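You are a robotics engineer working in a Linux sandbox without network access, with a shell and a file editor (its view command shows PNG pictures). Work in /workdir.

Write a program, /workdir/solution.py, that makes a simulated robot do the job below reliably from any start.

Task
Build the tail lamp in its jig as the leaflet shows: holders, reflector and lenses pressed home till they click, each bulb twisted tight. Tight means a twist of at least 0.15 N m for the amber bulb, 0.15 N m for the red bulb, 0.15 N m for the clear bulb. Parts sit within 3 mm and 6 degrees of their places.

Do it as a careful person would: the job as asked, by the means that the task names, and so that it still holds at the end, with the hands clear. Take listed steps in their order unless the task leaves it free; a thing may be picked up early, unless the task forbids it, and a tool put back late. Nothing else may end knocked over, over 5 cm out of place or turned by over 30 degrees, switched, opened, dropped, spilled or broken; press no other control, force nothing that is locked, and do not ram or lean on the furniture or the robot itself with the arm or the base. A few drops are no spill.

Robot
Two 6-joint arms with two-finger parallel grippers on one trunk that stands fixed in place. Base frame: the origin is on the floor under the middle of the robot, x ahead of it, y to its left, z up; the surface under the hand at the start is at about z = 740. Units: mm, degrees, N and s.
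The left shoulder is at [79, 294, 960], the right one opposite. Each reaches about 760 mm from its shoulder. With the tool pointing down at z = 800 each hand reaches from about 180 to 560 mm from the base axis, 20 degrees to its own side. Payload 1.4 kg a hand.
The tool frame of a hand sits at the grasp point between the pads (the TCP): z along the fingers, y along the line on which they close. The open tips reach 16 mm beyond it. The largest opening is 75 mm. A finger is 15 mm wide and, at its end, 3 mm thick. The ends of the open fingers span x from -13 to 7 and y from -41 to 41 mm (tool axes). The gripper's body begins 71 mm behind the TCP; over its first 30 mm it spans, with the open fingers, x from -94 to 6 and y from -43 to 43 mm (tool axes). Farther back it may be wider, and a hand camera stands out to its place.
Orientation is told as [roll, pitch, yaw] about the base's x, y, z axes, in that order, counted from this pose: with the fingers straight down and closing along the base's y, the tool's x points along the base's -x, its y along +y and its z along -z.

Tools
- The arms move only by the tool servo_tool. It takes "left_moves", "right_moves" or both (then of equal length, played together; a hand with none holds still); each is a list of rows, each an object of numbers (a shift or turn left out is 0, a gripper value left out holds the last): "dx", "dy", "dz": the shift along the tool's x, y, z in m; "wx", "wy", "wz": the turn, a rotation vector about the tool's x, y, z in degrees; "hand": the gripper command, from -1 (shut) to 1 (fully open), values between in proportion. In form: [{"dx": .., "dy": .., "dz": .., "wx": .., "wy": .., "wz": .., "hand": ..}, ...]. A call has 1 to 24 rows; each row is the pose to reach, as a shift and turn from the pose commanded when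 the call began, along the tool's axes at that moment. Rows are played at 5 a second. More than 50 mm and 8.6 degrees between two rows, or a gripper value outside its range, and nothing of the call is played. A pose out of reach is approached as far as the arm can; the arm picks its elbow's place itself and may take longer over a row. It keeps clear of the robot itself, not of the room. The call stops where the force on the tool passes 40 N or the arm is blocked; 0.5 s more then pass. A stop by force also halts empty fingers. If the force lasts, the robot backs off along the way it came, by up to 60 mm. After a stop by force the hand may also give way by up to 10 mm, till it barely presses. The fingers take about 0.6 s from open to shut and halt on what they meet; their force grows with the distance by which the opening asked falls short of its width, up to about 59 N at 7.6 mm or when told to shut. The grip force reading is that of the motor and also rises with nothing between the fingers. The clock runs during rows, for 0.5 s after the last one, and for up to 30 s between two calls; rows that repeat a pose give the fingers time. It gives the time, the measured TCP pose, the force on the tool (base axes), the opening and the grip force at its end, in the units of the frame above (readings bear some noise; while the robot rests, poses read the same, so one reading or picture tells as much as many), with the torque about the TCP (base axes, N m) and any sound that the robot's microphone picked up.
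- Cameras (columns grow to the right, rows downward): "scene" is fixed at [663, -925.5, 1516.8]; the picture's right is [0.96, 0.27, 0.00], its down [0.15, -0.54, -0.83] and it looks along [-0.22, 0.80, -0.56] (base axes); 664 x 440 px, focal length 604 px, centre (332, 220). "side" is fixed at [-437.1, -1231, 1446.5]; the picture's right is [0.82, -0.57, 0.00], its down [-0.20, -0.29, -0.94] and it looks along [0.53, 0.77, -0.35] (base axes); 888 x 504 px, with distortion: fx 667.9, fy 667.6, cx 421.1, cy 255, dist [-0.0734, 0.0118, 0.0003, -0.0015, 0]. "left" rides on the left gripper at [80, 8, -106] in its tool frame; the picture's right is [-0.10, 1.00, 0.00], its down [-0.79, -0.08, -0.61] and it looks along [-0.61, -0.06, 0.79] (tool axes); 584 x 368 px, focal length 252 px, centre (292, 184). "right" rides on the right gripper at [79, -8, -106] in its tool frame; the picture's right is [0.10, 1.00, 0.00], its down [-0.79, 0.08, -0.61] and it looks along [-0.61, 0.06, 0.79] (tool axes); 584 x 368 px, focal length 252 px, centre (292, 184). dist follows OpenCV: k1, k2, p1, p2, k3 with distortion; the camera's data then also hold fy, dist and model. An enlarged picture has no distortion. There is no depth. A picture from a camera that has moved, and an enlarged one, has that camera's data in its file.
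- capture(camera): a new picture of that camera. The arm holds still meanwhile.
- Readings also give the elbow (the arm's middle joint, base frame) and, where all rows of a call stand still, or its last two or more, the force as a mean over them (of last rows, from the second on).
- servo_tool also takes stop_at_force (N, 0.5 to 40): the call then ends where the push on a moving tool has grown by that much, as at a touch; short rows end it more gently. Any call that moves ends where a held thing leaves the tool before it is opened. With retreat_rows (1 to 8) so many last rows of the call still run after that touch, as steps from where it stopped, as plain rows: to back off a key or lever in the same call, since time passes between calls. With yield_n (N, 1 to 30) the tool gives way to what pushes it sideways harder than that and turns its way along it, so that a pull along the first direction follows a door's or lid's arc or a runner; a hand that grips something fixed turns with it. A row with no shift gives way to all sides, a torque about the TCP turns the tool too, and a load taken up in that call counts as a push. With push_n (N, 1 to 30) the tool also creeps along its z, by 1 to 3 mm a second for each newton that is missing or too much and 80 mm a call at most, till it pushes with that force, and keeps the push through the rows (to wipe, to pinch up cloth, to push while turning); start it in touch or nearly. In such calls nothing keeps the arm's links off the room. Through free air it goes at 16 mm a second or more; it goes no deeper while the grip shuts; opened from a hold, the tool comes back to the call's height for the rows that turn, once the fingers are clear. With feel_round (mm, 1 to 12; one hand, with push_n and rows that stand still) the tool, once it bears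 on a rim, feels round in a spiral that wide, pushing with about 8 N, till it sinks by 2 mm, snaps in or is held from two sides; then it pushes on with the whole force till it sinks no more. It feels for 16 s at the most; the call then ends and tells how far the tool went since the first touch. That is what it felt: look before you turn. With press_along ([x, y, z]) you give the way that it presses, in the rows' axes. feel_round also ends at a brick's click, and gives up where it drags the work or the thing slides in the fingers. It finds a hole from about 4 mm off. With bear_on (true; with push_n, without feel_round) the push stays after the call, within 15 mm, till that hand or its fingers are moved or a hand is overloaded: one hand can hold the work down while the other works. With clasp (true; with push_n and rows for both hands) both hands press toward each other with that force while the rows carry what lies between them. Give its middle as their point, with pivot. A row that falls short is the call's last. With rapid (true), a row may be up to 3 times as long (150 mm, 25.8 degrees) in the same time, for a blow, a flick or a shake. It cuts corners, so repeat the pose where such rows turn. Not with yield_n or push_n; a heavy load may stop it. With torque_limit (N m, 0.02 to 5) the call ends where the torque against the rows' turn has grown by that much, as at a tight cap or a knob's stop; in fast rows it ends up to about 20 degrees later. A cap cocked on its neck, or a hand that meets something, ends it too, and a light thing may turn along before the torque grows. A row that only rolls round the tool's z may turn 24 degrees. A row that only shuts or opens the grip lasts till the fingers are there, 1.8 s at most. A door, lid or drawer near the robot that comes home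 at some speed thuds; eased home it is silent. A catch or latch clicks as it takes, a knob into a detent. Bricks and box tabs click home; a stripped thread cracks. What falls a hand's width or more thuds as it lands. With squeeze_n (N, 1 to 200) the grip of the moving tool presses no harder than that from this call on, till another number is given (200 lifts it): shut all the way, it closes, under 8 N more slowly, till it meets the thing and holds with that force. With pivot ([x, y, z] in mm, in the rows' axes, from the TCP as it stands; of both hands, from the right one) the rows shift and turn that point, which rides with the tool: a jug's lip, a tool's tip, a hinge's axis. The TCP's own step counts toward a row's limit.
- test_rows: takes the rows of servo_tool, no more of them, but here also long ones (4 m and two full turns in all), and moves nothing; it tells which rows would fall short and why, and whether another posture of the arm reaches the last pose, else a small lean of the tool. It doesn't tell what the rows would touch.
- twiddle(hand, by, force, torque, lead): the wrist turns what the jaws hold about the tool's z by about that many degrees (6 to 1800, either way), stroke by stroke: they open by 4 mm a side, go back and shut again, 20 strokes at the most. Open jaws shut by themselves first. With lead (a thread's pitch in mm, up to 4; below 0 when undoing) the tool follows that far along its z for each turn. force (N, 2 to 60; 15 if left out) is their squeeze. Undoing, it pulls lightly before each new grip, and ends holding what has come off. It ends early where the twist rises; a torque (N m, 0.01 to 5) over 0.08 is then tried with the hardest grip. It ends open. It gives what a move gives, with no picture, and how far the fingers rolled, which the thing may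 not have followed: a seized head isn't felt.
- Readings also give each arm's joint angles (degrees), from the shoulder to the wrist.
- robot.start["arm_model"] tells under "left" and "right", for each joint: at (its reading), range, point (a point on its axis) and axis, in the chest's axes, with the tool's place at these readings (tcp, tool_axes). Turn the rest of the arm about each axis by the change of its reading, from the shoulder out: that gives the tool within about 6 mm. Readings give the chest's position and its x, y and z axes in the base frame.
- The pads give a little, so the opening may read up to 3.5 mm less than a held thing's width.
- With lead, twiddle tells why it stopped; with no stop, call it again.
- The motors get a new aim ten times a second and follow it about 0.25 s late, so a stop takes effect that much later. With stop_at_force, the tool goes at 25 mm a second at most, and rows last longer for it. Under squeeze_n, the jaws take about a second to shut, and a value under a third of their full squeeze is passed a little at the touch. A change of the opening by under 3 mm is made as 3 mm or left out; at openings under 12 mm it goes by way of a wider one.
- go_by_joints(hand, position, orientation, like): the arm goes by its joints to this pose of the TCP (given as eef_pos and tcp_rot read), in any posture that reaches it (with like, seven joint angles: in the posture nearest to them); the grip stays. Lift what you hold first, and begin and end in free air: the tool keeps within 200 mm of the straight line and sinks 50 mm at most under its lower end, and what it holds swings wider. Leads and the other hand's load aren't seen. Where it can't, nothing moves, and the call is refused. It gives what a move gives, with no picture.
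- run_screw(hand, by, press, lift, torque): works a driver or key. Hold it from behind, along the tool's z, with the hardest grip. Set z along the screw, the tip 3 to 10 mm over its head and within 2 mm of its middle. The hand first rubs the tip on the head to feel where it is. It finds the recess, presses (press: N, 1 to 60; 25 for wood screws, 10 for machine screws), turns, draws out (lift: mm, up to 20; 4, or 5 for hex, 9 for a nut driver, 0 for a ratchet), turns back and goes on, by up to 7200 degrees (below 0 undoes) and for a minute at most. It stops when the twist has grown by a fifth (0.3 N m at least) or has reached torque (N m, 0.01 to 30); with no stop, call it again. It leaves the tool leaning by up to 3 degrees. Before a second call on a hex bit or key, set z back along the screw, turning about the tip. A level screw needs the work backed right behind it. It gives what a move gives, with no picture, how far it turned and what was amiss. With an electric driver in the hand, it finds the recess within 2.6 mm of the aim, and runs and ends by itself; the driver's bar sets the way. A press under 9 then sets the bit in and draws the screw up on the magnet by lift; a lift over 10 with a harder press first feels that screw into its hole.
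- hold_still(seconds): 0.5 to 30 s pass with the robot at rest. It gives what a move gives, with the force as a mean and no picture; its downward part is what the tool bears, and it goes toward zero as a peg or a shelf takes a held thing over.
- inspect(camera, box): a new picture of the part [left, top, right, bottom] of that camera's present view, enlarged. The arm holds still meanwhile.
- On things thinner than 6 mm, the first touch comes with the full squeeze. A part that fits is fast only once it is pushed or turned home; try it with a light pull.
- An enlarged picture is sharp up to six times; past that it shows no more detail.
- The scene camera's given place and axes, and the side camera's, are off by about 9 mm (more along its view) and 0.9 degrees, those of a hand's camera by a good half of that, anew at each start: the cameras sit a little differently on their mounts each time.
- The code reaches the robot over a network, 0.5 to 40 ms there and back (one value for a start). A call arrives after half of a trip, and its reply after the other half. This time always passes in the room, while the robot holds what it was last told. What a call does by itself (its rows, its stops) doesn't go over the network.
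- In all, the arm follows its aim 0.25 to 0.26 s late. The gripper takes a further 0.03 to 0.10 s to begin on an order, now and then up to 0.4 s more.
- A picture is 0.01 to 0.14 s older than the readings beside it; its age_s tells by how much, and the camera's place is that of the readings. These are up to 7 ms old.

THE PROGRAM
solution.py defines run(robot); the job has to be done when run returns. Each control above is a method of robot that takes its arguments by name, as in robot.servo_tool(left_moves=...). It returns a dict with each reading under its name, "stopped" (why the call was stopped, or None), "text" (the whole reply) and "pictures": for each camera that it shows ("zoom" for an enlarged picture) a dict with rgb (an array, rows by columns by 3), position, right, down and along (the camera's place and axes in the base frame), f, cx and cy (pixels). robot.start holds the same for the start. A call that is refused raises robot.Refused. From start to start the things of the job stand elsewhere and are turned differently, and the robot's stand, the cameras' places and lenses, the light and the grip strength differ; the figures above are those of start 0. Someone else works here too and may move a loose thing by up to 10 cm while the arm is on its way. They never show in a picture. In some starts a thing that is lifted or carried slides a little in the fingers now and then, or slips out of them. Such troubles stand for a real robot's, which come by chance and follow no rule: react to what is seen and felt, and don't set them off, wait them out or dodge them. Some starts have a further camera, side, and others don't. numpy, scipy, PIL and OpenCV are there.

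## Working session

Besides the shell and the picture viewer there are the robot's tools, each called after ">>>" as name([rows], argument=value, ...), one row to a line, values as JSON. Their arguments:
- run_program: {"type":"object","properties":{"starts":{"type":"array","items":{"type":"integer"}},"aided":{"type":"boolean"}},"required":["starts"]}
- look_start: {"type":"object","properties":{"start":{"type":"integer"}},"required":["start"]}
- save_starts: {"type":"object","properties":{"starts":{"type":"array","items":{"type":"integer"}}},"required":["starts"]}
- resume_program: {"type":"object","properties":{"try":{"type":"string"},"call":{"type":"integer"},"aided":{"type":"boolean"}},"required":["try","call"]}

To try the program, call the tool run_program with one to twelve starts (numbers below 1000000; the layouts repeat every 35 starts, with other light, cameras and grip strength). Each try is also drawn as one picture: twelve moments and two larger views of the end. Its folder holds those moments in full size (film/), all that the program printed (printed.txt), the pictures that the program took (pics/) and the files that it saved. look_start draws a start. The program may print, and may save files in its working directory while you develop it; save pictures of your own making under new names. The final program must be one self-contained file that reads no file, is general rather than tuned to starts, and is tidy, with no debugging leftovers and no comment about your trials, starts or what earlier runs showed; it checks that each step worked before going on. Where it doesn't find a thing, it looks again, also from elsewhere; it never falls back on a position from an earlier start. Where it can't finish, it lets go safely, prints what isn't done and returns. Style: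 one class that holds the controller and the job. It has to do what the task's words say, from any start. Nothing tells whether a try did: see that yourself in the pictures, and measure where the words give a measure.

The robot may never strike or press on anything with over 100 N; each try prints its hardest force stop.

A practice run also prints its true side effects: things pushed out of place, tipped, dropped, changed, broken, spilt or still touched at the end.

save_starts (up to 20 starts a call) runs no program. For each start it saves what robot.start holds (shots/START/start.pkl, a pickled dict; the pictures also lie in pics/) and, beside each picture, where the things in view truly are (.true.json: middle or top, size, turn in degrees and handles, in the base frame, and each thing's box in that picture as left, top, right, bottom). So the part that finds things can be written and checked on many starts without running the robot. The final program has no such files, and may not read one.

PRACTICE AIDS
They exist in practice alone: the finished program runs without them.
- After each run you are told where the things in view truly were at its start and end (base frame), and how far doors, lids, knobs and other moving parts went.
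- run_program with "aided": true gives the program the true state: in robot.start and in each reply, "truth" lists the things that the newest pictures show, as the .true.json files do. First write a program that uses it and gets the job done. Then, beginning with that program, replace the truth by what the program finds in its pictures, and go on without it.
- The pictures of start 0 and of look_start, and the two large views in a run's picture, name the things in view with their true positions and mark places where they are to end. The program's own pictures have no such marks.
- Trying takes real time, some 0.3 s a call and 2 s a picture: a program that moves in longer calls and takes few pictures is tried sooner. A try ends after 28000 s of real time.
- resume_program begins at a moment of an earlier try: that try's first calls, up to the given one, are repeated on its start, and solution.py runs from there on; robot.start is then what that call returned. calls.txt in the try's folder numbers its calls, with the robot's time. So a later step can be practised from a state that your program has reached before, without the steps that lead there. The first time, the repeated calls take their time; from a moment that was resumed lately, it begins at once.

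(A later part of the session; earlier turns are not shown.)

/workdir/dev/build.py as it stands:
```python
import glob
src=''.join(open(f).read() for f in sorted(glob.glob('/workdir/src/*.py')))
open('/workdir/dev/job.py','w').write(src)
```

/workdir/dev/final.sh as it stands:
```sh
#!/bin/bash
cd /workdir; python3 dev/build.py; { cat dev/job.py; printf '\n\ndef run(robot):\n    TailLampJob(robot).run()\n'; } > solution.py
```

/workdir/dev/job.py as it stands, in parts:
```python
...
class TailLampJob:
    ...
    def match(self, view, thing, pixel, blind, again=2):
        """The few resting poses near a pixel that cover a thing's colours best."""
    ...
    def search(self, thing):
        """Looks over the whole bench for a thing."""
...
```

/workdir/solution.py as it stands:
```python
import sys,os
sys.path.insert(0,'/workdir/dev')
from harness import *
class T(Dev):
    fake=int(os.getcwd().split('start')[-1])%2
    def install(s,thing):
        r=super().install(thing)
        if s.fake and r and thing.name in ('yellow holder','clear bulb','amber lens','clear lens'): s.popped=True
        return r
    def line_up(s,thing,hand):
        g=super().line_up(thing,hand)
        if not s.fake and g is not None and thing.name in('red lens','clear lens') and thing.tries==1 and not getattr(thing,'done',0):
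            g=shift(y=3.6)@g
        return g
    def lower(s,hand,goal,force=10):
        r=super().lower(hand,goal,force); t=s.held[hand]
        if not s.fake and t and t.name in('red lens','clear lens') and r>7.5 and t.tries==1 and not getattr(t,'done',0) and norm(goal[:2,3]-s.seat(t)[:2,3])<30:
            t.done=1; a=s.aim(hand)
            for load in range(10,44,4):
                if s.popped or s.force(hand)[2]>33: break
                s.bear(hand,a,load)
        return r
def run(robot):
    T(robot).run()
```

```bash
cd /workdir; dev/final.sh; ls runs/044_start58; ls runs/044_start58/ov | sed -n 60,100p | tr '\n' ' '; grep -n "40[0-1]\b" runs/044_start58/calls.txt | head -5 | cut -c1-300
```

```text
calls.txt
cases
film
film.png
log.txt
ov
pics
printed.txt
solution.py
st
457.png 491.png 499.png 502.png 510.png 518.png 529.png 537.png 540.png 548.png 551.png 554.png 557.png 561.png 575.png 583.png 586.png 595.png 598.png 601.png 613.png 626.png 644.png 652.png 659.png 662.png 664.png 669.png 676.png 682.png 691.png 694.png 705.png 713.png 721.png 724.png 736.png 742.png 750.png 755.png 759.png 312:312 400.3 s servo_tool
313:313 401.6 s servo_tool
314:314 401.6 s inspect
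400:400 519.2 s servo_tool
401:401 519.2 s inspect
```

```bash
cd /workdir; for s in 45 46; do echo == $s; grep -n "passed 40\|blocked\|left the tool\|slip" runs/044_start$s/log.txt | cut -c1-260; done
```

```text
== 45
580:  #462 t605 l3  at[398.8  32.5 867.9] F[ 1.2 -1.4 -1.2] M0.02 w16.6 g0 stopped in row 3 (left hand): the held thing left the tool; the commanded pose is now the measured one
594:  #475 t622 l4  at[399.2 -28.1 857.2] F[ 0.5  0.2 -0.7] M0.05 w16.6 g0 stopped in row 4 (left hand): the held thing left the tool; the commanded pose is now the measured one
714:  #568 t750 l3  at[398.5 -25.3 871.5] F[-0.8  0.1 -1. ] M0.01 w16.6 g0 stopped in row 3 (left hand): the held thing left the tool; the commanded pose is now the measured one
== 46
612:  #460 t620 r2  at[444.8  21.9 824.7] F[-1.5 -1.2  5.8] M0.02 w17.4 g3 stops so far: 1, the hardest at 42 N | stopped in row 2 (right hand): the held thing left the tool; the commanded pose is now the measured one
613:  #461 t622 r8  at[445.9  22.  866.7] F[-2.  -1.7 -0.4] M0.0 w16.6 g0 stops so far: 1, the hardest at 42 N | stopped in row 3 (right hand): the held thing left the tool; the commanded pose is now the measured one
```

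```bash
cd /workdir; sed -n 570,582p runs/044_start45/log.txt | cut -c1-200; echo; sed -n 603,615p runs/044_start46/log.txt | cut -c1-200
```

```text
 refit jig q0.61 found0.85 col0.72 n1418 d[-1.  -0.3 -1.3] rot[-0.6  0.3 -0.1] #453 
  #454 t597 l3 stop12 at[398.8  34.6 845.7] F[-0.1  0.5  1. ] M0.04 w16.6 g0 
  #455 t598 l6 stop10 at[397.1  34.1 824.8] F[-2.3  2.3  4.3] M0.0 w17.0 g2 
 lower left3.8 None
  #456 t599 l2  at[397.4  35.3 824.7] F[0.  0.7 5. ] M0.0 w17.0 g2 
  #457 t600 l2  at[396.7  35.1 823. ] F[ 1.4 -0.5 14.9] M0.0 w17.3 g3 
  #458 t601 l2  at[396.8  35.9 821.7] F[ 1.5 -0.2 20.4] M-0.02 w17.6 g6 
  #459 t602 l2  at[396.6  35.7 820.8] F[-0.1  0.6 22.6] M-0.01 w17.9 g6 
  #460 t603 l2  at[395.4  36.8 819.3] F[ 1.   0.8 26.1] M-0.01 w17.9 g7 
  #461 t604 l2  at[394.3  37.  817.4] F[ 1.9  0.4 29.1] M0.04 w18.2 g8 
  #462 t605 l3  at[398.8  32.5 867.9] F[ 1.2 -1.4 -1.2] M0.02 w16.6 g0 stopped in row 3 (left hand): the held thing left the tool; the commanded pose is now the measured one
= push_home green holder -> True #462 t605
  #464 t611 l24  at[398.  -24.8 872.2] F[ 0.3  0.3 -0.8] M-0.01 w16.6 g0 

  #451 t608 l10  at[263.7 329.6 994.8] F[ 0.8 -0.6  0.8] M-0.02 w16.6 g0 stops so far: 1, the hardest at 42 N
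  #453 t612 r18  at[448.1  24.5 869.3] F[-1.9 -1.5  0.6] M0.02 w17.4 g0 stops so far: 1, the hardest at 42 N
 refit jig q0.66 found0.84 col0.79 n1189 d[ 1.2 -0.7 -1.4] rot[-0.4  0.6  0.2] #454 
  #455 t614 r3 stop12 at[443.2  19.5 843.7] F[ 2.8  3.  -1.2] M-0.04 w17.4 g0 stops so far: 1, the hardest at 42 N
  #456 t615 r2 stop12 at[447.   22.1 844.3] F[-3.3 -2.9 -0.1] M-0.02 w17.4 g0 stops so far: 1, the hardest at 42 N
  #457 t618 r6 stop10 at[445.4  22.2 825.3] F[-0.4  0.6  2.3] M-0.02 w17.1 g2 stops so far: 1, the hardest at 42 N | stopped in row 6 (right hand): FORCE
  #458 t618 r2 stop10 at[445.4  21.3 824.8] F[1.  1.  6.8] M0.03 w17.3 g3 stops so far: 1, the hardest at 42 N
 lower left4.8 None
  #459 t619 r2  at[444.7  21.2 824. ] F[1.5 1.8 7.9] M0.02 w17.3 g2 stops so far: 1, the hardest at 42 N
  #460 t620 r2  at[444.8  21.9 824.7] F[-1.5 -1.2  5.8] M0.02 w17.4 g3 stops so far: 1, the hardest at 42 N | stopped in row 2 (right hand): the held thing left the tool; the commanded pose is now the
  #461 t622 r8  at[445.9  22.  866.7] F[-2.  -1.7 -0.4] M0.0 w16.6 g0 stops so far: 1, the hardest at 42 N | stopped in row 3 (right hand): the held thing left the tool; the commanded pose is now the 
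= push_home blue holder -> True #461 t622
  #463 t627 r22  at[448.3 -36.7 871.8] F[ 2.3  2.  -0.1] M0.01 w16.6 g0 stops so far: 1, the hardest at 42 N
```

View /workdir/runs/044_start58/ov/401.png

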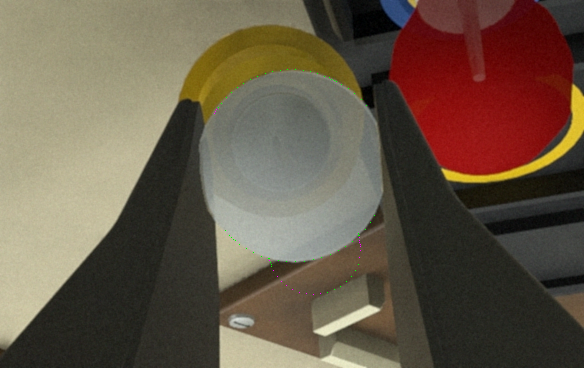

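```bash
cd /workdir; cat > dev/bulbz.py <<'EOF'
import re,glob,sys,numpy as np
rows=[]
for d in sorted(glob.glob('/workdir/runs/0[34]*')):
    try: L=open(d+'/log.txt').read().splitlines()
    except: continue
    if int(d.split('/')[-1][:3])<int(sys.argv[1]): continue
    lean=None; last=None; dz=None
    for i,l in enumerate(L):
        m=re.match(r' plan (\w+) bulb \w+ lean(-?\d+)',l)
        if m: lean=int(m[2])
        m=re.match(r' refit (\w+) bulb .* d\[(.*?)\]',l)
        if m: dz=[float(x) for x in m[2].split()]
        m=re.match(r' lineup (\w+) bulb est\[(.*?)\] tilt(\d+) err\[(.*?)\] ttilt(\d+)',l)
        if m: last=(m[1],[float(x) for x in m[4].split()],dz,int(m[3]),int(m[5]))
        m=re.match(r' lower left(-?[\d.]+) (\w+) bulb',l)
        if m and last:
            F=re.search(r'F\[(.*?)\]',L[i-1])
            rows.append((d.split('/')[-1],last[0],lean,last[1],last[2],float(m[1])-5,F[1],last[3],last[4],'FORCE' in L[i-1])); last=None
for c in ('amber','red','clear'):
    e=np.array([r[3] for r in rows if r[1]==c]); dz=np.array([r[4][2] for r in rows if r[1]==c])
    print(c,len(e),e.mean(0).round(1),e.std(0).round(1),'fit dz',dz.mean().round(1),dz.std().round(1), 'corr',np.corrcoef(dz,e[:,2])[0,1].round(2))
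print(np.histogram([r[5] for r in rows],np.arange(-6,18,1.5)))
for r in rows:
    if r[5]>4: print(r)
EOF
python3 dev/bulbz.py 37
```

```text
amber 48 [ 0.1  0.3 -0.3] [0.9 0.9 1. ] fit dz -0.6 1.4 corr 0.57
red 46 [ 0.1  0.1 -0.9] [0.7 0.6 0.9] fit dz -0.5 1.1 corr 0.6
clear 55 [-0.1 -0.2  0. ] [1.5 0.8 1.8] fit dz -0.3 1.8 corr 0.72
(array([ 0,  4, 79, 26, 10,  5,  1,  2,  0,  3,  9,  6,  3,  0,  1]), array([-6. , -4.5, -3. , -1.5,  0. ,  1.5,  3. ,  4.5,  6. ,  7.5,  9. ,
       10.5, 12. , 13.5, 15. , 16.5]))
('038_start15', 'clear', -60, [-1.8, 1.3, -1.3], [1.3, 0.1, -1.7], 7.9, '-3.9 -0.6  3. ', 1, 1, True)
('038_start18', 'red', -54, [0.2, -0.1, -2.0], [-0.3, 0.3, -0.1], 8.8, '-3.6 -2.6  5.4', 1, 2, True)
('038_start18', 'clear', -60, [-1.1, -0.2, -1.7], [0.2, 0.1, -1.1], 8.8, '-5.  -1.1  3.7', 1, 1, True)
('038_start7', 'clear', -60, [-1.0, -1.8, -1.3], [-0.4, 0.5, -0.1], 10.8, '-2.4 -0.1  1.3', 0, 1, True)
('039_start12', 'clear', -54, [-1.8, -0.3, -0.9], [-2.0, 0.5, -0.5], 11.3, '-1.4  0.7  3.2', 2, 1, True)
('039_start22', 'clear', -54, [-1.5, 1.3, -0.3], [-0.9, 0.2, -0.9], 11.3, '-3.2 -0.5  3.9', 0, 0, True)
('039_start22', 'clear', -54, [-2.0, 0.5, -0.8], [-0.5, 0.2, -1.6], 9.5, '-4.8 -0.1  4.2', 1, 0, True)
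('040_start19', 'amber', 60, [-0.8, 0.8, 1.1], [0.9, -0.8, 3.3], 10.1, '-4.7  0.1  6.3', 3, 1, False)
('040_start19', 'red', -54, [-0.8, 0.1, -1.2], [1.4, 0.2, 1.4], 9.1, '-3.6 -0.8  5. ', 1, 2, True)
('040_start24', 'clear', -54, [-0.2, 0.8, -0.8], [-0.6, 0.2, -1.1], 10.1, '-1.9  0.7  4.4', 2, 0, True)
('040_start24', 'clear', -54, [-0.6, -2.7, -0.4], [-0.8, -2.2, -0.8], 12.7, '-3.  -2.8  3.7', 1, 1, True)
('040_start31', 'red', -54, [-0.8, 0.6, -2.0], [-0.2, 0.1, -1.2], 10.3, '-2.3  0.6  4. ', 1, 2, True)
('042_start45', 'amber', -54, [-0.2, 2.2, 0.4], [0.1, 1.2, -1.0], 12.899999999999999, '0.4 2.9 4.7', 1, 1, True)
('042_start68', 'clear', -54, [-1.4, -1.8, -1.7], [0.9, 0.6, -0.8], 10.5, '-2.3 -1.6  3.4', 1, 1, True)
('043_start25', 'amber', 60, [0.1, 2.0, 3.3], [-0.1, 0.9, 3.1], 12.100000000000001, '-3.4  6.4  8.6', 1, 1, False)
('043_start39', 'red', -54, [-0.7, 0.4, -1.0], [0.0, -0.3, -0.3], 9.5, '-4.6 -0.7  4.3', 1, 2, True)
('043_start49', 'amber', -60, [0.3, 0.8, -0.4], [0.4, 0.3, 0.1], 11.2, '-3.4 -1.1  2.7', 1, 1, True)
('044_start44', 'amber', -54, [-1.3, -1.0, -0.6], [-1.1, 0.1, -1.9], 10.9, '-3.9 -1.7  4.6', 1, 2, True)
('044_start44', 'clear', -54, [-0.3, 0.0, -0.6], [-0.6, 0.6, -0.4], 9.6, '-2.   1.2  3.1', 1, 1, True)
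('044_start58', 'clear', 60, [-0.3, -0.8, 4.6], [-0.2, -0.3, 4.2], 10.4, '-7.1 -0.2  6.3', 4, 2, False)
('044_start58', 'clear', -54, [3.8, 1.2, -0.0], [-0.9, 1.1, -1.6], 5.1, '-1.1 -0.8  5.1', 3, 12, False)
('044_start58', 'clear', 12, [2.9, 0.4, 3.2], [3.0, -1.8, 2.8], 15.5, '-3.7 -2.3 -0.3', 2, 4, True)
('044_start58', 'clear', 12, [3.2, 0.2, 2.6], [1.8, -1.8, 2.1], 4.800000000000001, '-1.6  1.4 11.2', 0, 5, False)
('044_start63', 'red', -60, [-0.9, 0.4, -0.9], [-0.0, 0.3, -0.8], 9.9, '-4.8 -1.4  3.7', 0, 1, True)
```

```bash
cd /workdir; cat >> dev/bulbz.py <<'EOF'
print()
import collections
for lean in sorted({r[2] for r in rows}):
    rr=[r for r in rows if r[2]==lean]; e=np.array([r[3] for r in rr]); d=np.array([r[4] for r in rr])
    print(lean,len(rr),'fail',sum(r[5]>6 for r in rr),'err',e.mean(0).round(1),e.std(0).round(1),'fit',d.mean(0).round(1),d.std(0).round(1), 'corr',[np.corrcoef(d[:,k],e[:,k])[0,1].round(2) for k in range(3)] if len(rr)>3 else '')
EOF
python3 dev/bulbz.py 30 | sed -n '/^$/,$p'; grep -n "^THREAD\|^FLEX\|^GLOBE\|^BEARING\|^SQUEEZE\|^PAD\|^TIGHT" src/*.py; grep -n "def bulb_shape" -A16 src/10_geometry.py; grep -n "def holder_shape" -A14 src/10_geometry.py; cat src/45_plan.py
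```

```text
-72 1 fail 0 err [-2.1 -0.6  0.5] [0. 0. 0.] fit [-0.7 -0.1  0.2] [0. 0. 0.] corr 
-60 27 fail 5 err [-0.1 -0.  -1.1] [1.  0.7 0.5] fit [-0.1  0.2 -0.9] [0.7 0.4 0.9] corr [np.float64(0.04), np.float64(-0.17), np.float64(0.34)]
-54 111 fail 16 err [ 0.1  0.  -0.8] [1.1 1.  0.8] fit [-0.4  0.2 -0.9] [0.9 0.7 1. ] corr [np.float64(-0.16), np.float64(0.38), np.float64(0.2)]
-48 7 fail 0 err [ 0.4  0.6 -0.9] [0.5 0.8 0.6] fit [-0.2  0.4 -1.5] [0.8 0.6 0.9] corr [np.float64(0.6), np.float64(0.58), np.float64(0.36)]
12 2 fail 1 err [3.  0.3 2.9] [0.2 0.1 0.3] fit [ 2.4 -1.8  2.4] [0.6 0.  0.3] corr 
36 1 fail 0 err [ 0.4 -0.7  1.8] [0. 0. 0.] fit [-1.2  1.8  2.3] [0. 0. 0.] corr 
42 4 fail 0 err [-0.4 -0.4  1.2] [0.3 0.8 0.8] fit [0.3 0.7 1.1] [0.5 0.8 0.3] corr [np.float64(-0.09), np.float64(-0.95), np.float64(0.24)]
48 8 fail 0 err [-0.4 -0.7  2.3] [0.5 0.4 0.5] fit [-0.2  1.5  0.2] [0.4 0.6 0.8] corr [np.float64(-0.57), np.float64(-0.1), np.float64(-0.16)]
60 9 fail 3 err [-1.   0.1  2.4] [0.9 0.9 1.6] fit [-0.2 -0.1  3.3] [0.6 0.5 1.4] corr [np.float64(0.01), np.float64(0.62), np.float64(0.69)]
src/10_geometry.py:277:SQUEEZE, BEARING = 50., 18.
src/10_geometry.py:278:TIGHT, WRIST_FRICTION = .15, .06
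218:def bulb_shape(colour):
219-    glass = ((7, 18.4), (10.2, 26), (12.05, 30), (GLOBE_R, GLOBE_Z), (12.1, 38), (10.3, 42), (7.4, 45), (1, 46.95))
220-    return join(solid([ring(5.9, 0), ring(7.5, 1.6), ring(7.5, 18.4)], "metal", gap=1),
221-                solid([ring(r, z, n=32) for r, z in glass], colour, CUE[colour], gap=1))
222-
223-
224-def lens_shape(colour):
225-    outlines = [rect(half, half, z, radius=4.7) for half, z in ((28, 0), (28, 55), (26.1, LENS_TOP))]
226-    return join(solid(outlines, colour + " glass", CUE[colour], gap=1.5),
227-                paint(rect(27.5, 27.5, 55.8, radius=4.7), None, CUE[colour], 3))
228-
229-
230-def reflector_shape():
231-    top = [rect(15 - c, 22.8 - c, z) for z, c in ((7.6, 0), (REFLECTOR_TOP - 1.5, 0), (REFLECTOR_TOP, 1.5))]
232-    return join(solid([rect(15, 22.8, z) for z in (0, 7.6)], "black", gap=1), solid(top, "red", CUE["red"], gap=1))
233-
234-
210:def holder_shape(colour):
211-    cue = CUE[colour]
212-    return join(solid([ring(11.1, 0), ring(12.82, 1.55), ring(12.82, FLANGE)], colour, cue, gap=1),
213-                solid([ring(16, FLANGE), ring(16, FLANGE + 2.5)], colour, cue, gap=1),
214-                solid([ring(12.82, FLANGE + 2.5), ring(12.82, HOLDER_TOP)], colour, cue, True, 1),
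215-                paint(ring(9, HOLDER_TOP - 1), gap=1), paint(ring(7.8, HOLDER_TOP - 1), "bore", DARK, 1))
216-
217-
218-def bulb_shape(colour):
219-    glass = ((7, 18.4), (10.2, 26), (12.05, 30), (GLOBE_R, GLOBE_Z), (12.1, 38), (10.3, 42), (7.4, 45), (1, 46.95))
220-    return join(solid([ring(5.9, 0), ring(7.5, 1.6), ring(7.5, 18.4)], "metal", gap=1),
221-                solid([ring(r, z, n=32) for r, z in glass], colour, CUE[colour], gap=1))
222-
223-
224-def lens_shape(colour):

    # ------------------------------------------------------------ planning

    def tool_costs(self, hand, T, width, relief):
        """How awkward it is to come down to the tool poses T with the jaws round so wide a thing."""
        cost = np.full(T.shape[:-2], 999.)
        fit = (T[..., 2, 2] < -.42) & (np.abs(T[..., 2, 1]) < .3)
        margin = np.minimum(self.margin(hand, T[fit]), self.margin(hand, shift(z=HOVER) @ T[fit]))
        fit[fit] = margin > -1
        T, margin, opening = T[fit], margin[margin > -1], min(width + 2 * JAW_GAP, FULL_OPEN)
        if len(T):
            points = hand_points(opening)
            fingers, body = apply(T, points[points[:, 2] > -30]), apply(T, points[points[:, 2] < -30])
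            cost[fit] = (2 * ramp(margin, 16, 4) + 20 * ramp(margin, 4, -1)
                         + (angle_between(T[:, :3, 2], (0, 0, -1)) / 30) ** 2 + 15 * np.abs(T[:, 2, 1])
                         + sum(weight * ramp(self.above(relief[by], fingers), 1, -4)
                               for by, weight in ((0, 25), (2, 6), (4, 2), (8, 1)))
                         + 25 * ramp(self.above(relief[4], body), 6, -4)
                         + 6 * ramp(self.body_room(hand, T, opening, relief), 14, -20)
                         + sum(3 * (norm(T[:, :2, 3] - F[:2, 3], axis=1) < 25) * ramp(norm(T[:, :3, :3] - F[:3, :3], axis=(1, 2)), 1.2, 0)
                               for F in self.failed))
        return cost

    def grasp_costs(self, thing, places, relief):
        """For each place of a thing and each pair of hand and grasp, the least cost and its tool pose."""
        costs, poses = [], []
        for hand in SIDE:
            for grasp in thing.grasps:
                T = places[:, None] @ grasp.poses
                cost = self.tool_costs(hand, T, grasp.width, relief) + grasp.cost
                costs.append(cost.min(1))
                poses.append(T[np.arange(len(T)), cost.argmin(1)])
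        return np.stack(costs, 1), np.stack(poses, 1)

    def free_places(self, thing, relief):
        """Resting poses of a thing on the open bench, each well apart from the other things."""
        nearest = max(250, self.jig.T[0, 3] + BENCH_Y[0] + 45)
        x, y = np.meshgrid(np.arange(nearest, 621, 15.), self.jig.T[1, 3] + np.arange(-330, 331, 15.))
        spots = np.c_[x.ravel(), y.ravel(), np.full(x.size, BENCH_Z)]
        bench = chart(apply(self.jig.T, [(x, y, 0) for x in BENCH_X for y in BENCH_Y]))
        clear = cv2.distanceTransform(bench * (relief[0] < BENCH_Z + 1), cv2.DIST_L2, 5) * CELL
        for spot in self.taken:
            spots = spots[norm(spots - spot, axis=1) > 45]
        turns = np.concatenate([turn(2, np.arange(0, 360 / thing.symmetry if thing.symmetry else 1, 15)
                                     if rest[2, 2] > .9 else np.arange(0, 360, 20)) @ rest for rest in thing.rests[:3]])
        places = pose(spots)[:, None] @ turns
        room = under(clear, apply(places, thing.shape.edges[::len(thing.shape.edges) // 60, :3])).min(-1)
        merit = np.minimum(room.max(1), 60) - norm(spots[:, :2] - (400, 0), axis=1) / 15
        chosen = []
        while len(chosen) < 9 and merit.max() > -15:
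            k = merit.argmax()
            chosen.append(places[k][room[k] > min(22, room[k].max() - 4)])
            merit[norm(spots - spots[k], axis=1) < 75] = -99
        return np.concatenate(chosen)

    def plan(self, thing):
        """The next move of a thing on the easiest way to its seat; a thing in the way goes aside.

        A thing that is hard to take may be taken askew, which the closing jaws put right, and set down nearer."""
        relief, ways = self.relief(thing), [(hand, grasp) for hand in SIDE for grasp in thing.grasps]
        skews = FITS[thing.kind].skew * np.array([0, -.5, .5, -1, 1])
        sunk = self.support(thing, middle_of(thing)) - apply(thing.T, thing.corners)[:, 2].min()
        lies = shift(z=np.clip(sunk, 0, 4)) @ askew(thing, thing.grasps[0].point, skews)
        takes, tools = self.grasp_costs(thing, lies, relief)
        takes += np.where(skews, 6 + np.abs(skews) / 4, 0)[:, None]
        if self.holder_of(thing):
            takes[:] = [0 if self.held[hand] is thing and grasp is thing.grasp else 999 for hand, grasp in ways]
        seat = self.seat(thing)
        (seating,), (seat_tools,) = self.grasp_costs(thing, seat[None], self.relief(*self.loose()) if thing.aside else relief)
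        seating += [grasp.seating for _, grasp in ways]
        best, lie = (takes[0] + seating).argmin(), 0
        cost, place, release = (takes[0] + seating)[best] + 999 * thing.aside, seat, seat_tools[best]
        regrasp = REGRASP * max(thing.moves, 1)
        if cost > regrasp + 3:
            places = self.free_places(thing, relief)
            there, poses = self.grasp_costs(thing, places, relief)
            onward = seating
            for _ in range(3):
                by_bench = there + regrasp + (there + onward).min(1)[:, None]
                onward = np.minimum(seating, by_bench.min(0))
            total = takes.min(0) + by_bench
            k, way = np.unravel_index(total.argmin(), total.shape)
            if total[k, way] < cost:
                best, lie, cost, place, release = way, takes[:, way].argmin(), total[k, way], places[k], poses[k, way]
        hand, grasp = ways[best]
        if cost > AWKWARD and self.holder_of(thing):
            return self.anyhow(thing, places[:, :3, 3])
        if cost > HOPELESS:
            hand = min(SIDE, key=lambda hand: norm(middle_of(thing) - self.shoulder[hand]))
        grip = inv(grasp.poses[0]) if self.holder_of(thing) else inv(tools[lie, best]) @ lies[lie]
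        return Record(hand=hand, grasp=grasp, grip=grip, skew=skews[lie], release=release, cost=cost, final=place is seat)

    def anyhow(self, thing, spots):
        """The move that puts a held thing on the bench as it hangs, where no resting pose can be reached."""
        hand = self.holder_of(thing)
        T = (pose(spots)[:, None] @ pose(axes=about(2, np.arange(-90, 91, 30)) @ DOWN)).reshape(-1, 4, 4)
        T[:, 2, 3] += BENCH_Z - apply(T @ thing.grip, thing.corners)[..., 2].min(1)
        release = T[self.tool_costs(hand, T, thing.width, self.relief()).argmin()]
        return Record(hand=hand, grasp=thing.grasp, grip=thing.grip, release=release, cost=AWKWARD, final=False)

    def holder_of(self, thing):
        """The hand that holds a thing, if any."""
        return next((hand for hand in SIDE if self.held[hand] is thing), None)

    def loose(self):
        return [t for t in self.things.values() if t.grasps and not t.home]

    @staticmethod
    def place_in_housing(part):
        if part.kind == "reflector":
            return shift(REFLECTOR_X, 0, DECK)
        colours = HOLDER_COLOURS if part.kind == "holder" else LAMP_COLOURS
        height = {"holder": DECK - FLANGE, "bulb": DECK - FLANGE + HOLDER_TOP - BORE, "lens": DECK}[part.kind]
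        return shift(SOCKET_X[colours.index(part.name.split()[0])], 0, height)

    def seat(self, thing):
        """Where a thing is to end."""
        if thing is self.housing:
            return self.jig.T.copy()
        return (self.housing.T if self.housing.home else self.jig.T) @ self.place_in_housing(thing)
```

```bash
cd /workdir; cat > solution.py <<'EOF'
def run(robot):
    def show(tag):
        r = robot.capture(camera="left")
        print(tag, [(t["name"], t.get("middle") or t.get("top"), t.get("turn"), t.get("tilt")) for t in r["truth"] if any(k in t["name"] for k in ("clear bulb", "yellow", "housing"))])
        return r
    r = show("contact")
    print([t for t in r["truth"] if "clear bulb" in t["name"]])
    r = robot.servo_tool(left_moves=[{"hand": 0}] * 4)
    print(r["text"][:600])
    show("opened")
EOF
grep -n "reseat .* bulb" runs/0[34]*/log.txt | head; grep -n "THREAD" src/10_geometry.py
```

```text
179:DECK, REFLECTOR_X, BORE, THREAD, RING_PITCH = 17.3, 94., 12., 2.8, 4.
```

>>> resume_program(try="044_start58", call=396, aided=true)

```text
start 58: the program ran to its end; ended at 512 s after 3 calls; force stops 0; side effects: none; picture: runs/045_start58/film.png
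truly, at the start (base frame, mm): tail lamp housing middle [385.0, -64.0, 752.0], turned -91.0 degrees; green bulb holder middle [662.0, -76.0, 755.0], turned 58.0 degrees; blue bulb holder middle [400.0, -335.0, 765.0], turned -2.0 degrees; yellow bulb holder middle [342.0, -335.0, 755.0], turned 91.0 degrees; amber bulb middle [641.0, -277.0, 751.0], turned 81.0 degrees; red bulb middle [475.0, -416.0, 751.0], turned 86.0 degrees; clear bulb middle [464.0, -52.0, 751.0], turned -148.0 degrees; red reflector middle [632.0, -204.0, 747.0], turned -117.0 degrees; amber lens middle [429.0, 330.0, 768.0], turned -104.0 degrees; red lens middle [584.0, 214.0, 768.0], turned -94.0 degrees; clear lens middle [444.0, 144.0, 768.0], turned 105.0 degrees; orange lead middle [377.0, -555.0, 743.0]; orange plug middle [356.0, -653.0, 747.0], turned -180.0 degrees; orange plug middle [398.0, -653.0, 747.0], turned -180.0 degrees; white lead middle [466.0, -555.0, 743.0]; white plug middle [444.0, -653.0, 747.0], turned -180.0 degrees
truly, at the end (base frame, mm): tail lamp housing middle [550.0, 0.0, 760.0], turned -90.0 degrees; green bulb holder middle [550.0, 86.0, 769.0], turned 55.0 degrees; blue bulb holder middle [550.0, 24.0, 769.0], turned -18.0 degrees; yellow bulb holder middle [550.0, -38.0, 769.0], turned 50.0 degrees; amber bulb middle [550.0, 86.0, 792.0], turned 125.0 degrees; red bulb middle [550.0, 23.0, 793.0], turned 92.0 degrees; clear bulb middle [550.0, -39.0, 794.0], turned -165.0 degrees; red reflector middle [632.0, -204.0, 747.0], turned -117.0 degrees; amber lens middle [429.0, 330.0, 768.0], turned -104.0 degrees; red lens middle [584.0, 214.0, 768.0], turned -94.0 degrees; clear lens middle [444.0, 144.0, 768.0], turned 105.0 degrees; bulb board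 middle [484.0, -284.0, 751.0], turned -93.0 degrees; tail lamp leaflet middle [829.0, -79.0, 873.0], turned -88.0 degrees; orange lead middle [377.0, -555.0, 743.0]; white lead middle [466.0, -555.0, 743.0]; orange plug middle [356.0, -653.0, 747.0], turned -180.0 degrees
contact [('tail lamp housing', None, None, 0), ('yellow bulb holder', None, None, 1), ('clear bulb', None, None, 4)]
[{'name': 'clear bulb', 'centre': [550.0, -39.0, 803.0], 'size': [26.0, 26.0, 47.0], 'yaw': -164.0, 'tilt': 4, 'foot_top_z': [778.0, 828.0]}]
clock: 512.0
left_eef_pos: [546.3, -41.4, 806.8]
left_tcp_rot: [1.0, 58.4, -150.0]
left_wrist_force: [-1.2, 2.3, 2.1]
left_mean force: [-1.19, 1.04, 0.89]
left_moment: [0.0, -0.04, 0.01]
left_width: 37.8
left_grip_force: 0.2
left_joint angles: [50.9, 81.0, 0.0, 39.8, 42.9, 147.0, -108.6]
left_elbow: [236.9, 82.1, 1001.1]
right_eef_pos: [259.7, -325.5, 998.0]
right_tcp_rot: [-0.8, -9.5, -2.4]
right_wrist_force: [-0.2, 0.4, -0.1]
right_mean force: [0.07, 0.15, 0.06]
right_moment: [0.01, 0.0, -0.04]
right_width: 35.8
right_grip_force: 0.1
right_joint angles: [-6.3, -14.4, 0.0, 112.1, 72.8, 90.2, 
opened [('tail lamp housing', None, None, 0), ('yellow bulb holder', None, None, 2), ('clear bulb', None, None, 2)]
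```

```bash
cd /workdir; cat src/50_survey.py; cat dev/res.sh dev/res.py; cat dev/ed.py
```

```text
    # ------------------------------------------------------------ the survey

    def jig_sightings(self, hand):
        return sum(s.of_jig and s.hand == hand for s in self.sightings)

    def note_jig(self, view, T, reach):
        """Fits the jig near a pose and takes that into the calibration, unless the view has given a better fit."""
        fit = fit_edges(view, self.jig.shape, T, self.spread(self.jig, T, 10, 10, 4, 4), reach, view.mask)
        if fit and fit.found > max(view.found, .55) and fit.count > 100:
            if self.jig.T is None:
                self.jig.T = fit.T
            self.note(view, fit, (.4, .4, .4, .15, .15, .15), True)

    def sight_jig(self, views):
        """Looks for the jig in the best of these views."""
        fit = self.find(self.jig, views, slack=6, tries=3)
        if fit and fit.quality > .3:
            self.note_jig(fit.view, fit.T, 5)

    def overlook(self, hand):
        """Views from high above that cover an arm's side of the bench, each time from other places."""
        s, views, aside = SIDE[hand], [], (0, 1, -1)[self.rounds[hand] % 3]
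        self.rounds[hand] += 1
        for x, y, yaw, pitch in ((270, 330, 0, 0), (430, 330, 0, -2), (405, 80, -15, -8), (280, 40, -15, 0)):
            axes = about(2, s * (yaw - 15 * aside)) @ about(1, pitch) @ DOWN
            self.travel(hand, pose((x, s * (y + 40 * aside), 960), axes), 0, 2)
            views.append(self.picture(hand))
        return views

    def get_bearings(self, hand):
        """Calibrates an arm and gives its views of the bench."""
        s, views = SIDE[hand], self.overlook(hand)
        self.balance(views[1])
        self.sight_jig(views)
        if self.jig.T is None:
            return views
        for view in views:
            self.place_view(view)
        if self.things["leaflet"].T is None:
            self.find_leaflet(views)
        for distance, yaw, pitch, roll in ((330, 0, 15, 0), (290, 45, 10, 0), (250, 10, -15, 20),
                                           (240, -10, 20, -20), (290, -50, 0, 0), (210, -10, 0, 0)):
            view = self.look(hand, self.jig.T[:3, 3], distance, None, s * yaw, pitch, s * roll)
            self.sight_jig([view])
            views.append(view)
        for view in 2 * views[::-1]:
            self.place_view(view)
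            off = self.lamp_shift(view)
            if off is not None:
                self.note_jig(view, off @ self.jig.T, 3)
        return views

    def survey(self):
        """Calibrates both arms and finds all things.  Tells whether it found the jig."""
        views = []
        for hand in SIDE:
            self.sight_fingers(self.make_view(hand, self.robot.start["pictures"][hand], self.width(hand)))
        for hand in 3 * list(SIDE):
            if self.jig_sightings(hand) < 4:
                views += self.get_bearings(hand)
        if self.jig.T is None:
            return False
        for view in views:
            self.place_view(view)
        self.find_leaflet(views)
        for thing in self.things.values():
            if thing.kind not in ("jig", "leaflet"):
                self.accept(thing, self.find(thing, views, slack=2), .1)
        return True

    @staticmethod
    def accept(thing, fit, least):
        """Takes a fit as a thing's pose if it is good enough.

        Turns that don't show are left out, and a thing that all but rests is taken to rest."""
        if not fit or fit.quality < least:
            return False
        axes = fit.T[:3, :3]
        if not thing.symmetry:
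            x, y, z = axes[:, 2]
            axes = about(2, np.degrees(np.arctan2(y, x))) @ about(1, angle_between((x, y, z), (0, 0, 1)))
        up = max((rest[2, :3] for rest in thing.rests), key=lambda up: up @ axes[2])
        thing.leans = angle_between(up, axes[2]) > (3 if thing.grasps else 15)
        level = step(np.r_[0, 0, 0, np.degrees(np.cross(up, axes[2])) * (not thing.leans)])
        thing.T, thing.quality = pose(apply(fit.T, thing.middle), axes) @ level @ shift(*-thing.middle), fit.quality
        if not thing.grasps:
            thing.T[2, 3] = BENCH_Z
        return True

    def surroundings(self, thing, by):
        return middle_of(thing) + (thing.radius + by) * np.vstack([np.eye(3)[:2], -np.eye(3)[:2], (0, 0, .4), (0, 0, -.4)])

    def examine(self, thing, view):
        """The best fit of a thing near its last place, resting or leaning."""
        fit = self.find(thing, [view], thing.T, tries=3)
        if fit and fit.quality < .6:
            leaning = self.find(thing, [view], fit.T, slack=8, tries=2)
            if leaning and leaning.quality > 1.15 * fit.quality:
                fit = leaning
        return self.which_way_up(thing, view, fit) if fit and thing.kind == "lens" else fit

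    def which_way_up(self, lens, view, fit):
        """A lens is all but a cube: only its rings tell its top.  Without them, the fit of one that fell is poor."""
        middle = shift(*lens.middle)
        lies = fit.T @ middle @ pose(axes=Rotation.create_group("O").as_matrix()) @ inv(middle)
        lies = [T for T in lies if any(rest[2, :3] @ T[2, :3] > .7 for rest in lens.all_rests)]
        strength, T = max(((ring_strength(view, T), T) for T in lies), key=lambda entry: entry[0])
        if strength > .3 and T[:3, 2] @ fit.T[:3, 2] < .5:
            lens.rests = lens.all_rests
            return self.find(lens, [view], T, slack=3, tries=0)
        if strength <= .3 and lens.rests is lens.all_rests:
            fit.quality = min(fit.quality, .3)
        return fit

    def locate(self, thing):
        """Finds a thing and its neighbours in a close look; searches the bench if it has gone.

        A poor fit will do at last, but never on the lamp, where the hand could take something else for it."""
        for attempt in range(6):
            if attempt > 2:
                thing.rests = thing.all_rests
            if thing.T is None and not self.search(thing):
                return False
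            hand, spot = self.plan(thing).hand, middle_of(thing)
            radial = np.degrees(np.arctan2(*(spot - self.shoulder[hand])[1::-1]))
            view = self.look(hand, spot, max(185, 2.1 * thing.radius), self.surroundings(thing, 45),
                             radial + (0, 0, 45, -45, 80, -80)[attempt], 10, opening=FULL_OPEN)
            fit = self.examine(thing, view)
            on_lamp = fit and self.support(thing, apply(fit.T, thing.middle)) > BENCH_Z + BOARD_TOP + 5
            if self.accept(thing, fit, .45 if on_lamp else .35 if attempt < 3 else .2):
                if norm(middle_of(thing) - spot) < 35:
                    for other in self.loose():
                        if other is not thing and other.T is not None and norm(middle_of(other) - spot) < 75:
                            self.accept(other, self.find(other, [view], other.T, tries=2), .4)
                    return True
            elif not self.accept(thing, self.find(thing, [self.picture(hand)], thing.T, slack=2), .15) or attempt == 3:
                thing.T = None if attempt % 2 else thing.T
        return False

    def search(self, thing):
        """Looks over the whole bench for a thing."""
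        views = []
        for hand in SIDE:
            views += self.overlook(hand)
            if self.accept(thing, self.find(thing, views, slack=2), .4):
                return True
        return self.accept(thing, self.find(thing, views, slack=4, tries=10), .1)
#!/bin/bash
python3 /workdir/dev/build.py; sed "s/RUN/$1/;s/CALL/$2/" /workdir/dev/res.py > /workdir/solution.py
import sys
sys.path.insert(0,'/workdir/dev')
from harness import *
def run(robot):
    j=resumed(robot,'/workdir/runs/RUN/st/CALL.pkl'); Dev.survey=lambda s:True; j.run()
def sub(path, old, new, count=1):
    path='/workdir/src/'+path if not path.startswith('/') else path
    s=open(path).read()
    assert old in s, (path, old[:70])
    open(path,'w').write(s.replace(old,new,count))
def cut(path, a, b, new):
    path='/workdir/src/'+path if not path.startswith('/') else path
    s=open(path).read(); i=s.index(a); j=s.index(b,i) if b else len(s)
    open(path,'w').write(s[:i]+new+s[j:])
```

```bash
cd /workdir; cat dev/harness.py; grep -n "def spread" -A10 src/30_sight.py; ls runs/044_start58/st | sort -n | tr '\n' ' '
```

```text
from devtools import *
import os,traceback
LOG=open('log.txt','a',buffering=1)
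def say(*a,show=False):
    print(*a,file=LOG)
    if show: print(*a)
class Dev(TailLampJob):
    truth={}; npic=0; ncall=0; JITTER=0
    def call(s,name,**kw):
        r=super().call(name,**kw); s.ncall+=1
        for t in r.get('truth') or []: s.truth[t['name']]=t
        if name=='test_rows' and 'short' in r['text']: say('  test',r['text'][:120])
        if 'clock' in r and name not in('capture','inspect'):
            h='left' if 'left_moves' in kw or kw.get('hand')=='left' else 'right'
            o=' '.join(f'{k[:4]}{v}' for k,v in kw.items() if not k.endswith('_moves')); n=len(kw.get(h+'_moves',[]))
            extra=[l.replace('the force on the tool changed by as much as was asked; the commanded pose now lies on the row\'s line, as far','FORCE..')[:150] for l in r['text'].splitlines() if not l.startswith(('clock','left_','right_','chest','truth','left joints','right joints'))]
            extra=[l.split('..')[0] for l in extra]
            say(f"  #{s.ncall} t{r['clock']:.0f} {h[0]}{name if name!='servo_tool' else n} {o} at{s.tool(h)[:3,3]} F{np.array(r[h+'_wrist_force'])} M{r[h+'_moment'][2]} w{r[h+'_width']} g{r[h+'_grip_force']:.0f}",' | '.join(extra)[:400])
        return r
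    def refit(s,view,thing,T,cov,starts=3):
        f=super().refit(view,thing,T,cov,starts)
        if starts==1: return f
        tr=s.truth.get(NAMES.get(thing.name,thing.name))
        say(f' refit {thing.name}',None if not f else f"q{f.quality:.2f} found{f.found:.2f} col{f.colour:.2f} n{f.count} d{(apply(f.T,thing.middle)-apply(T,thing.middle))} rot{between(T,f.T)[3:]}",f'#{s.ncall}',f"true{tr['centre']} tilt{tr['tilt']} mine{apply(f.T,thing.middle)}" if tr and f else '')
        if f:
            view.items=getattr(view,'items',[])+[(Record(edges=f.points),f.T,f.hits)]; os.makedirs('ov',exist_ok=True); cv2.imwrite(f'ov/{s.ncall:03d}.png',dots(view,view.items))
        return f
    def snap(s,view,kind):
        os.makedirs('cases',exist_ok=True)
        d={k:getattr(s,k) for k in 'joint_offset arm_offset mount tint shoulder chest wanted truth ncall'.split()}
        d['view']={k:getattr(view,k) for k in 'hand f centre size width joints'.split()}; d['png']=cv2.imencode('.png',view.rgb)[1]
        d['things']={n:{k:getattr(t,k) for k in ('T','home','grip','anchor','width') if hasattr(t,k)} for n,t in s.things.items()}
        d['held']={h:t and t.name for h,t in s.held.items()}; d['lean']=s.held[view.hand].grasp.lean
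        pickle.dump(d,open(f'cases/{s.ncall:04d}{kind}.pkl','wb'))
    def check_grip(s,view):
        s.snap(view,'g'); t=s.held[view.hand]; a=t.anchor; f=super().check_grip(view)
        if t.anchor is not a: say(f' SLID {t.name} {between(inv(a),inv(t.anchor))} #{s.ncall}')
        return f
    def line_up(s,thing,hand):
        g=super().line_up(thing,hand); tr=s.truth.get(NAMES.get(thing.name,thing.name)); hs=s.truth.get('tail lamp housing')
        if g is None: say(' lineup None'); return g
        if s.JITTER and FITS[thing.kind].press:
            if not hasattr(thing,'jit'): a=np.random.uniform(0,6.28); thing.jit=s.JITTER*np.array([np.cos(a),np.sin(a),0]); say(' JITTER',thing.jit)
            g=shift(*thing.jit)@g
        est=apply(s.aim(hand)*0+s.tool(hand)@thing.grip,thing.middle)-apply(g@thing.grip,thing.middle); msg=''
        if tr and hs and thing is not s.housing:
            frame=pose(np.array(hs['centre'])-(0,0,12),s.jig.T[:3,:3]); true=np.array(tr['centre'])-apply(frame@inv(s.housing.T)@s.seat(thing),thing.middle); msg=f"err{est-true} ttilt{tr['tilt']}"
        say(f" lineup {thing.name} est{est} tilt{angle_between((s.tool(hand)@thing.grip)[:3,2],(0,0,1)):.0f} {msg} #{s.ncall}"); return g
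    def accept(s,thing,fit,least):
        ok=TailLampJob.accept(thing,fit,least); t=s.truth.get(NAMES.get(thing.name,thing.name))
        say(f' accept {thing.name} {ok}',None if not fit else f"q{fit.quality:.2f} at{apply(fit.T,thing.middle)} tilt{angle_between(fit.T[:3,2],(0,0,1)):.0f}", '' if not(t and fit) else f"err{apply(fit.T,thing.middle)-t['centre']} ttilt{t['tilt']}",f'#{s.ncall}')
        return ok
    def which_way_up(s,lens,view,fit):
        f=super().which_way_up(lens,view,fit); say(f' wayup q{fit.quality:.2f} z{fit.T[:3,2]} ->',f and f'q{f.quality:.2f} z{f.T[:3,2]} rings{ring_strength(view,f.T):.2f}'); return f
    def lower(s,hand,goal,force=10):
        r=super().lower(hand,goal,force); say(f' lower left{r:.1f} {s.held[hand] and s.held[hand].name}'); return r
    def attempt(s,action,*a):
        def g(*a):
            try: return action(*a)
            except Exception: say(traceback.format_exc(),show=True); raise
        g.__name__=action.__name__
        return super().attempt(g,*a)
    def plan(s,thing):
        m=super().plan(thing); say(f" plan {thing.name} {m.hand} lean{m.grasp.lean} cost{m.cost:.1f} final={m.final} skew{getattr(m,'skew',0):.0f} to{m.release[:3,3]}"); return m
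    def save(s,name='state.pkl'):
        pickle.dump({k:v for k,v in s.__dict__.items() if k not in('robot','reading')}|{'start':s.robot.start},open(name,'wb'))
    def restore(s,path):
        d=pickle.load(open(path,'rb')); st=d.pop('start'); fresh=s.things; s.__dict__.update(d); s.reading=s.robot.start
        for n,t in s.things.items():
            t.tries=t.moves=0
            if not hasattr(t,'snapped'): t.snapped=t.home and t.kind in ('holder','lens','reflector')
            t.rests=fresh[n].all_rests if t.rests is t.all_rests else fresh[n].rests
            for k in ('all_rests','grasps')+(() if n=='housing' else ('shape','corners')):
                if hasattr(fresh[n],k): setattr(t,k,getattr(fresh[n],k))
        s.housing=s.things['housing']
        for t in s.things.values():
            if t.home and t.T is not None and t is not s.housing: s.housing.shape=join(s.housing.shape,moved(t.shape,inv(s.housing.T)@t.T)); t.T=None
        real=s.robot
        class R:
            start=st
            def __getattr__(_,n): return getattr(real,n)
        s.robot=R()
    def install(s,thing):
        os.makedirs('st',exist_ok=True); s.save(f'st/{s.ncall}.pkl'); return super().install(thing)
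def traced(name):
    f=getattr(Dev,name)
    def g(s,*a,**k):
        lab=next((x.name for x in a if hasattr(x,'name')),''); r=f(s,*a,**k)
        v=r if isinstance(r,(bool,np.bool_,type(None))) else between(r.off@s.seat(a[1]),r.T) if name=='sight_seated' else (r.hand,r.grasp.lean,r.stroke,round(r.cost,1)) if name=='overhead' else 'ok'
        say(f'= {name} {lab} -> {v} #{s.ncall} t{s.reading["clock"]:.0f}'); return r
    setattr(Dev,name,g)
for n in 'survey pick set_down insert sight_seated check_housing reseat left_standing tighten install clear_jig locate search overhead push_home secure'.split(): traced(n)
def dots(view,items):
    im=view.rgb[...,::-1].copy()
    for sh,T,hits in items:
        for p,h in zip(pixels(view,T,sh.edges).round().astype(int),hits):
            if 0<=p[1]<im.shape[0] and 0<=p[0]<im.shape[1]: im[p[1],p[0]]=(0,255,0) if h else (255,0,255)
    return im
def resumed(robot,path):
    d=pickle.load(open(path,'rb')); j=Dev(Fake(d['start'])); j.robot=robot; j.restore(path); return j
112:    def spread(thing, T, across, up, tilt, yaw):
113-        """The covariance of a thing's pose from deviations of its middle in the base's axes."""
114-        J = carried(pose(thing.middle, T[:3, :3].T))
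115-        return J @ np.diag(np.square([across, across, up, tilt, tilt, yaw])) @ J.T
116-
117-    def agreement(self, view, thing, T, blind):
118-        """How well the colours agree with a thing at T, from 0 to 1, and how much of it shows."""
119-        X = apply(inv(view.T) @ T, thing.corners)
120-        outline = project(view, X).astype(np.float32)
121-        size = max(cv2.contourArea(cv2.convexHull(outline)), 1)
122-        rim = int(np.sqrt(size) / 7) + 2
64.pkl 98.pkl 122.pkl 161.pkl 191.pkl 219.pkl 294.pkl 375.pkl 463.pkl 518.pkl 551.pkl 595.pkl 644.pkl 676.pkl 705.pkl 736.pkl 830.pkl 873.pkl 
```

```bash
cd /workdir; cat dev/evalline.py | head -40; cat dev/casev.py | head -30
```

```text
from casev import *
import multiprocessing as mp
class Off(TailLampJob):
    def play(s,*a,**k): return None
    def picture(s,*a,**k): return s.view
    def steer(s,*a,**k): return True
    def aim(s,hand): return s.view.T@inv(s.mount[hand])
    tool=aim
def one(a):
    path,perturb=a
    try: j,v=load_case(path,Off)
    except Exception as e: return None
    j.view=v; t=j.held[v.hand]; tr=j.truth.get(NAMES.get(t.name,t.name)); hs=j.truth.get('tail lamp housing')
    if t is j.housing or not j.housing.home or not tr or not hs or tr['tilt']>25: return None
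    t.grasp=min(t.grasps,key=lambda g:abs(g.lean-j.lean))
    frame=pose(np.array(hs['centre'])-(0,0,12),j.jig.T[:3,:3]); true=np.array(tr['centre'])-apply(frame@inv(j.housing.T)@j.seat(t),t.middle)
    if norm(true[:2])>20: return None
    if perturb:
        rng=np.random.default_rng(int(path[-9:-5])); tool=j.tool(v.hand); up=tool[2,:3]
        t.anchor=shift(*up*rng.uniform(4,22))@shift(*PAD)@turn(1,rng.normal(0,6))@shift(*-PAD)@t.anchor
    t0=time.process_time(); a0=t.anchor; j.check_grip(v); t1=time.process_time(); off=j.lamp_shift(v); t2=time.process_time()
    if off is None: return (path,t.kind,None)
    T=j.tool(v.hand)@t.grip
    est=apply(T,t.middle)-apply(off@j.seat(t),t.middle)
    return (path,t.kind,est-true,angle_between((inv(off)@T)[:3,2],(0,0,1))-tr['tilt'],t.anchor is not a0,t1-t0,t2-t1,true[2])
if __name__=='__main__':
    perturb='p' in sys.argv[1]; kinds=sys.argv[2].split(',') if len(sys.argv)>2 else None
    paths=sorted(glob.glob('/workdir/runs/02[6-9]*/cases/*g.pkl')+glob.glob('/workdir/runs/03*/cases/*g.pkl'))
    if kinds: paths=[p for p in paths if any(n and n.split()[-1] in kinds for n in pickle.load(open(p,'rb'))['held'].values())]
    with mp.Pool(2) as P: R=[r for r in P.map(one,[(p,perturb) for p in paths],4) if r]
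    print('none',[r[0][14:-4] for r in R if r[2] is None]); R=[r for r in R if r[2] is not None]
    for k in FITS:
        Q=[r for r in R if r[1]==k]
        if not Q: continue
        E=np.array([r[2] for r in Q]); xy=norm(E[:,:2],axis=1)
        print(k,len(Q),'xy med %.2f p90 %.2f max %.1f'%(np.median(xy),np.percentile(xy,90),xy.max()),'z mean %.1f sd %.1f'%(E[:,2].mean(),E[:,2].std()),'slid',sum(r[4] for r in Q),'cpu %.2f %.2f'%(np.mean([r[5] for r in Q]),np.mean([r[6] for r in Q])))
        print('   ',' '.join(f"{r[0][14:-5].replace('/cases/','#').replace('_start','s')}{r[2]}t{r[3]:.0f}{'S'*r[4]}" for r in Q if norm(r[2][:2])>2.6 or abs(r[2][2])>5 or abs(r[3])>7)[:1500])
from devtools import *
def load_case(path,cls=TailLampJob):
    d=pickle.load(open(path,'rb')); j=cls(Fake(start_of(0)))
    for k in 'joint_offset arm_offset mount tint shoulder chest wanted truth ncall'.split(): setattr(j,k,d[k])
    for n,t in d['things'].items():
        for k,v in t.items(): setattr(j.things[n],k,v)
    j.held={h:n and j.things[n] for h,n in d['held'].items()}
    for t in j.things.values():
        if t.home and t is not j.housing: j.housing.shape=join(j.housing.shape,moved(t.shape,inv(j.housing.T)@shift(z=-THREAD*(t.kind=="bulb"))@j.seat(t)))
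    v=Record(**d['view']); v.rgb=cv2.imdecode(d['png'],1); revive(j,v); j.lean=d['lean']
    return j,v
```

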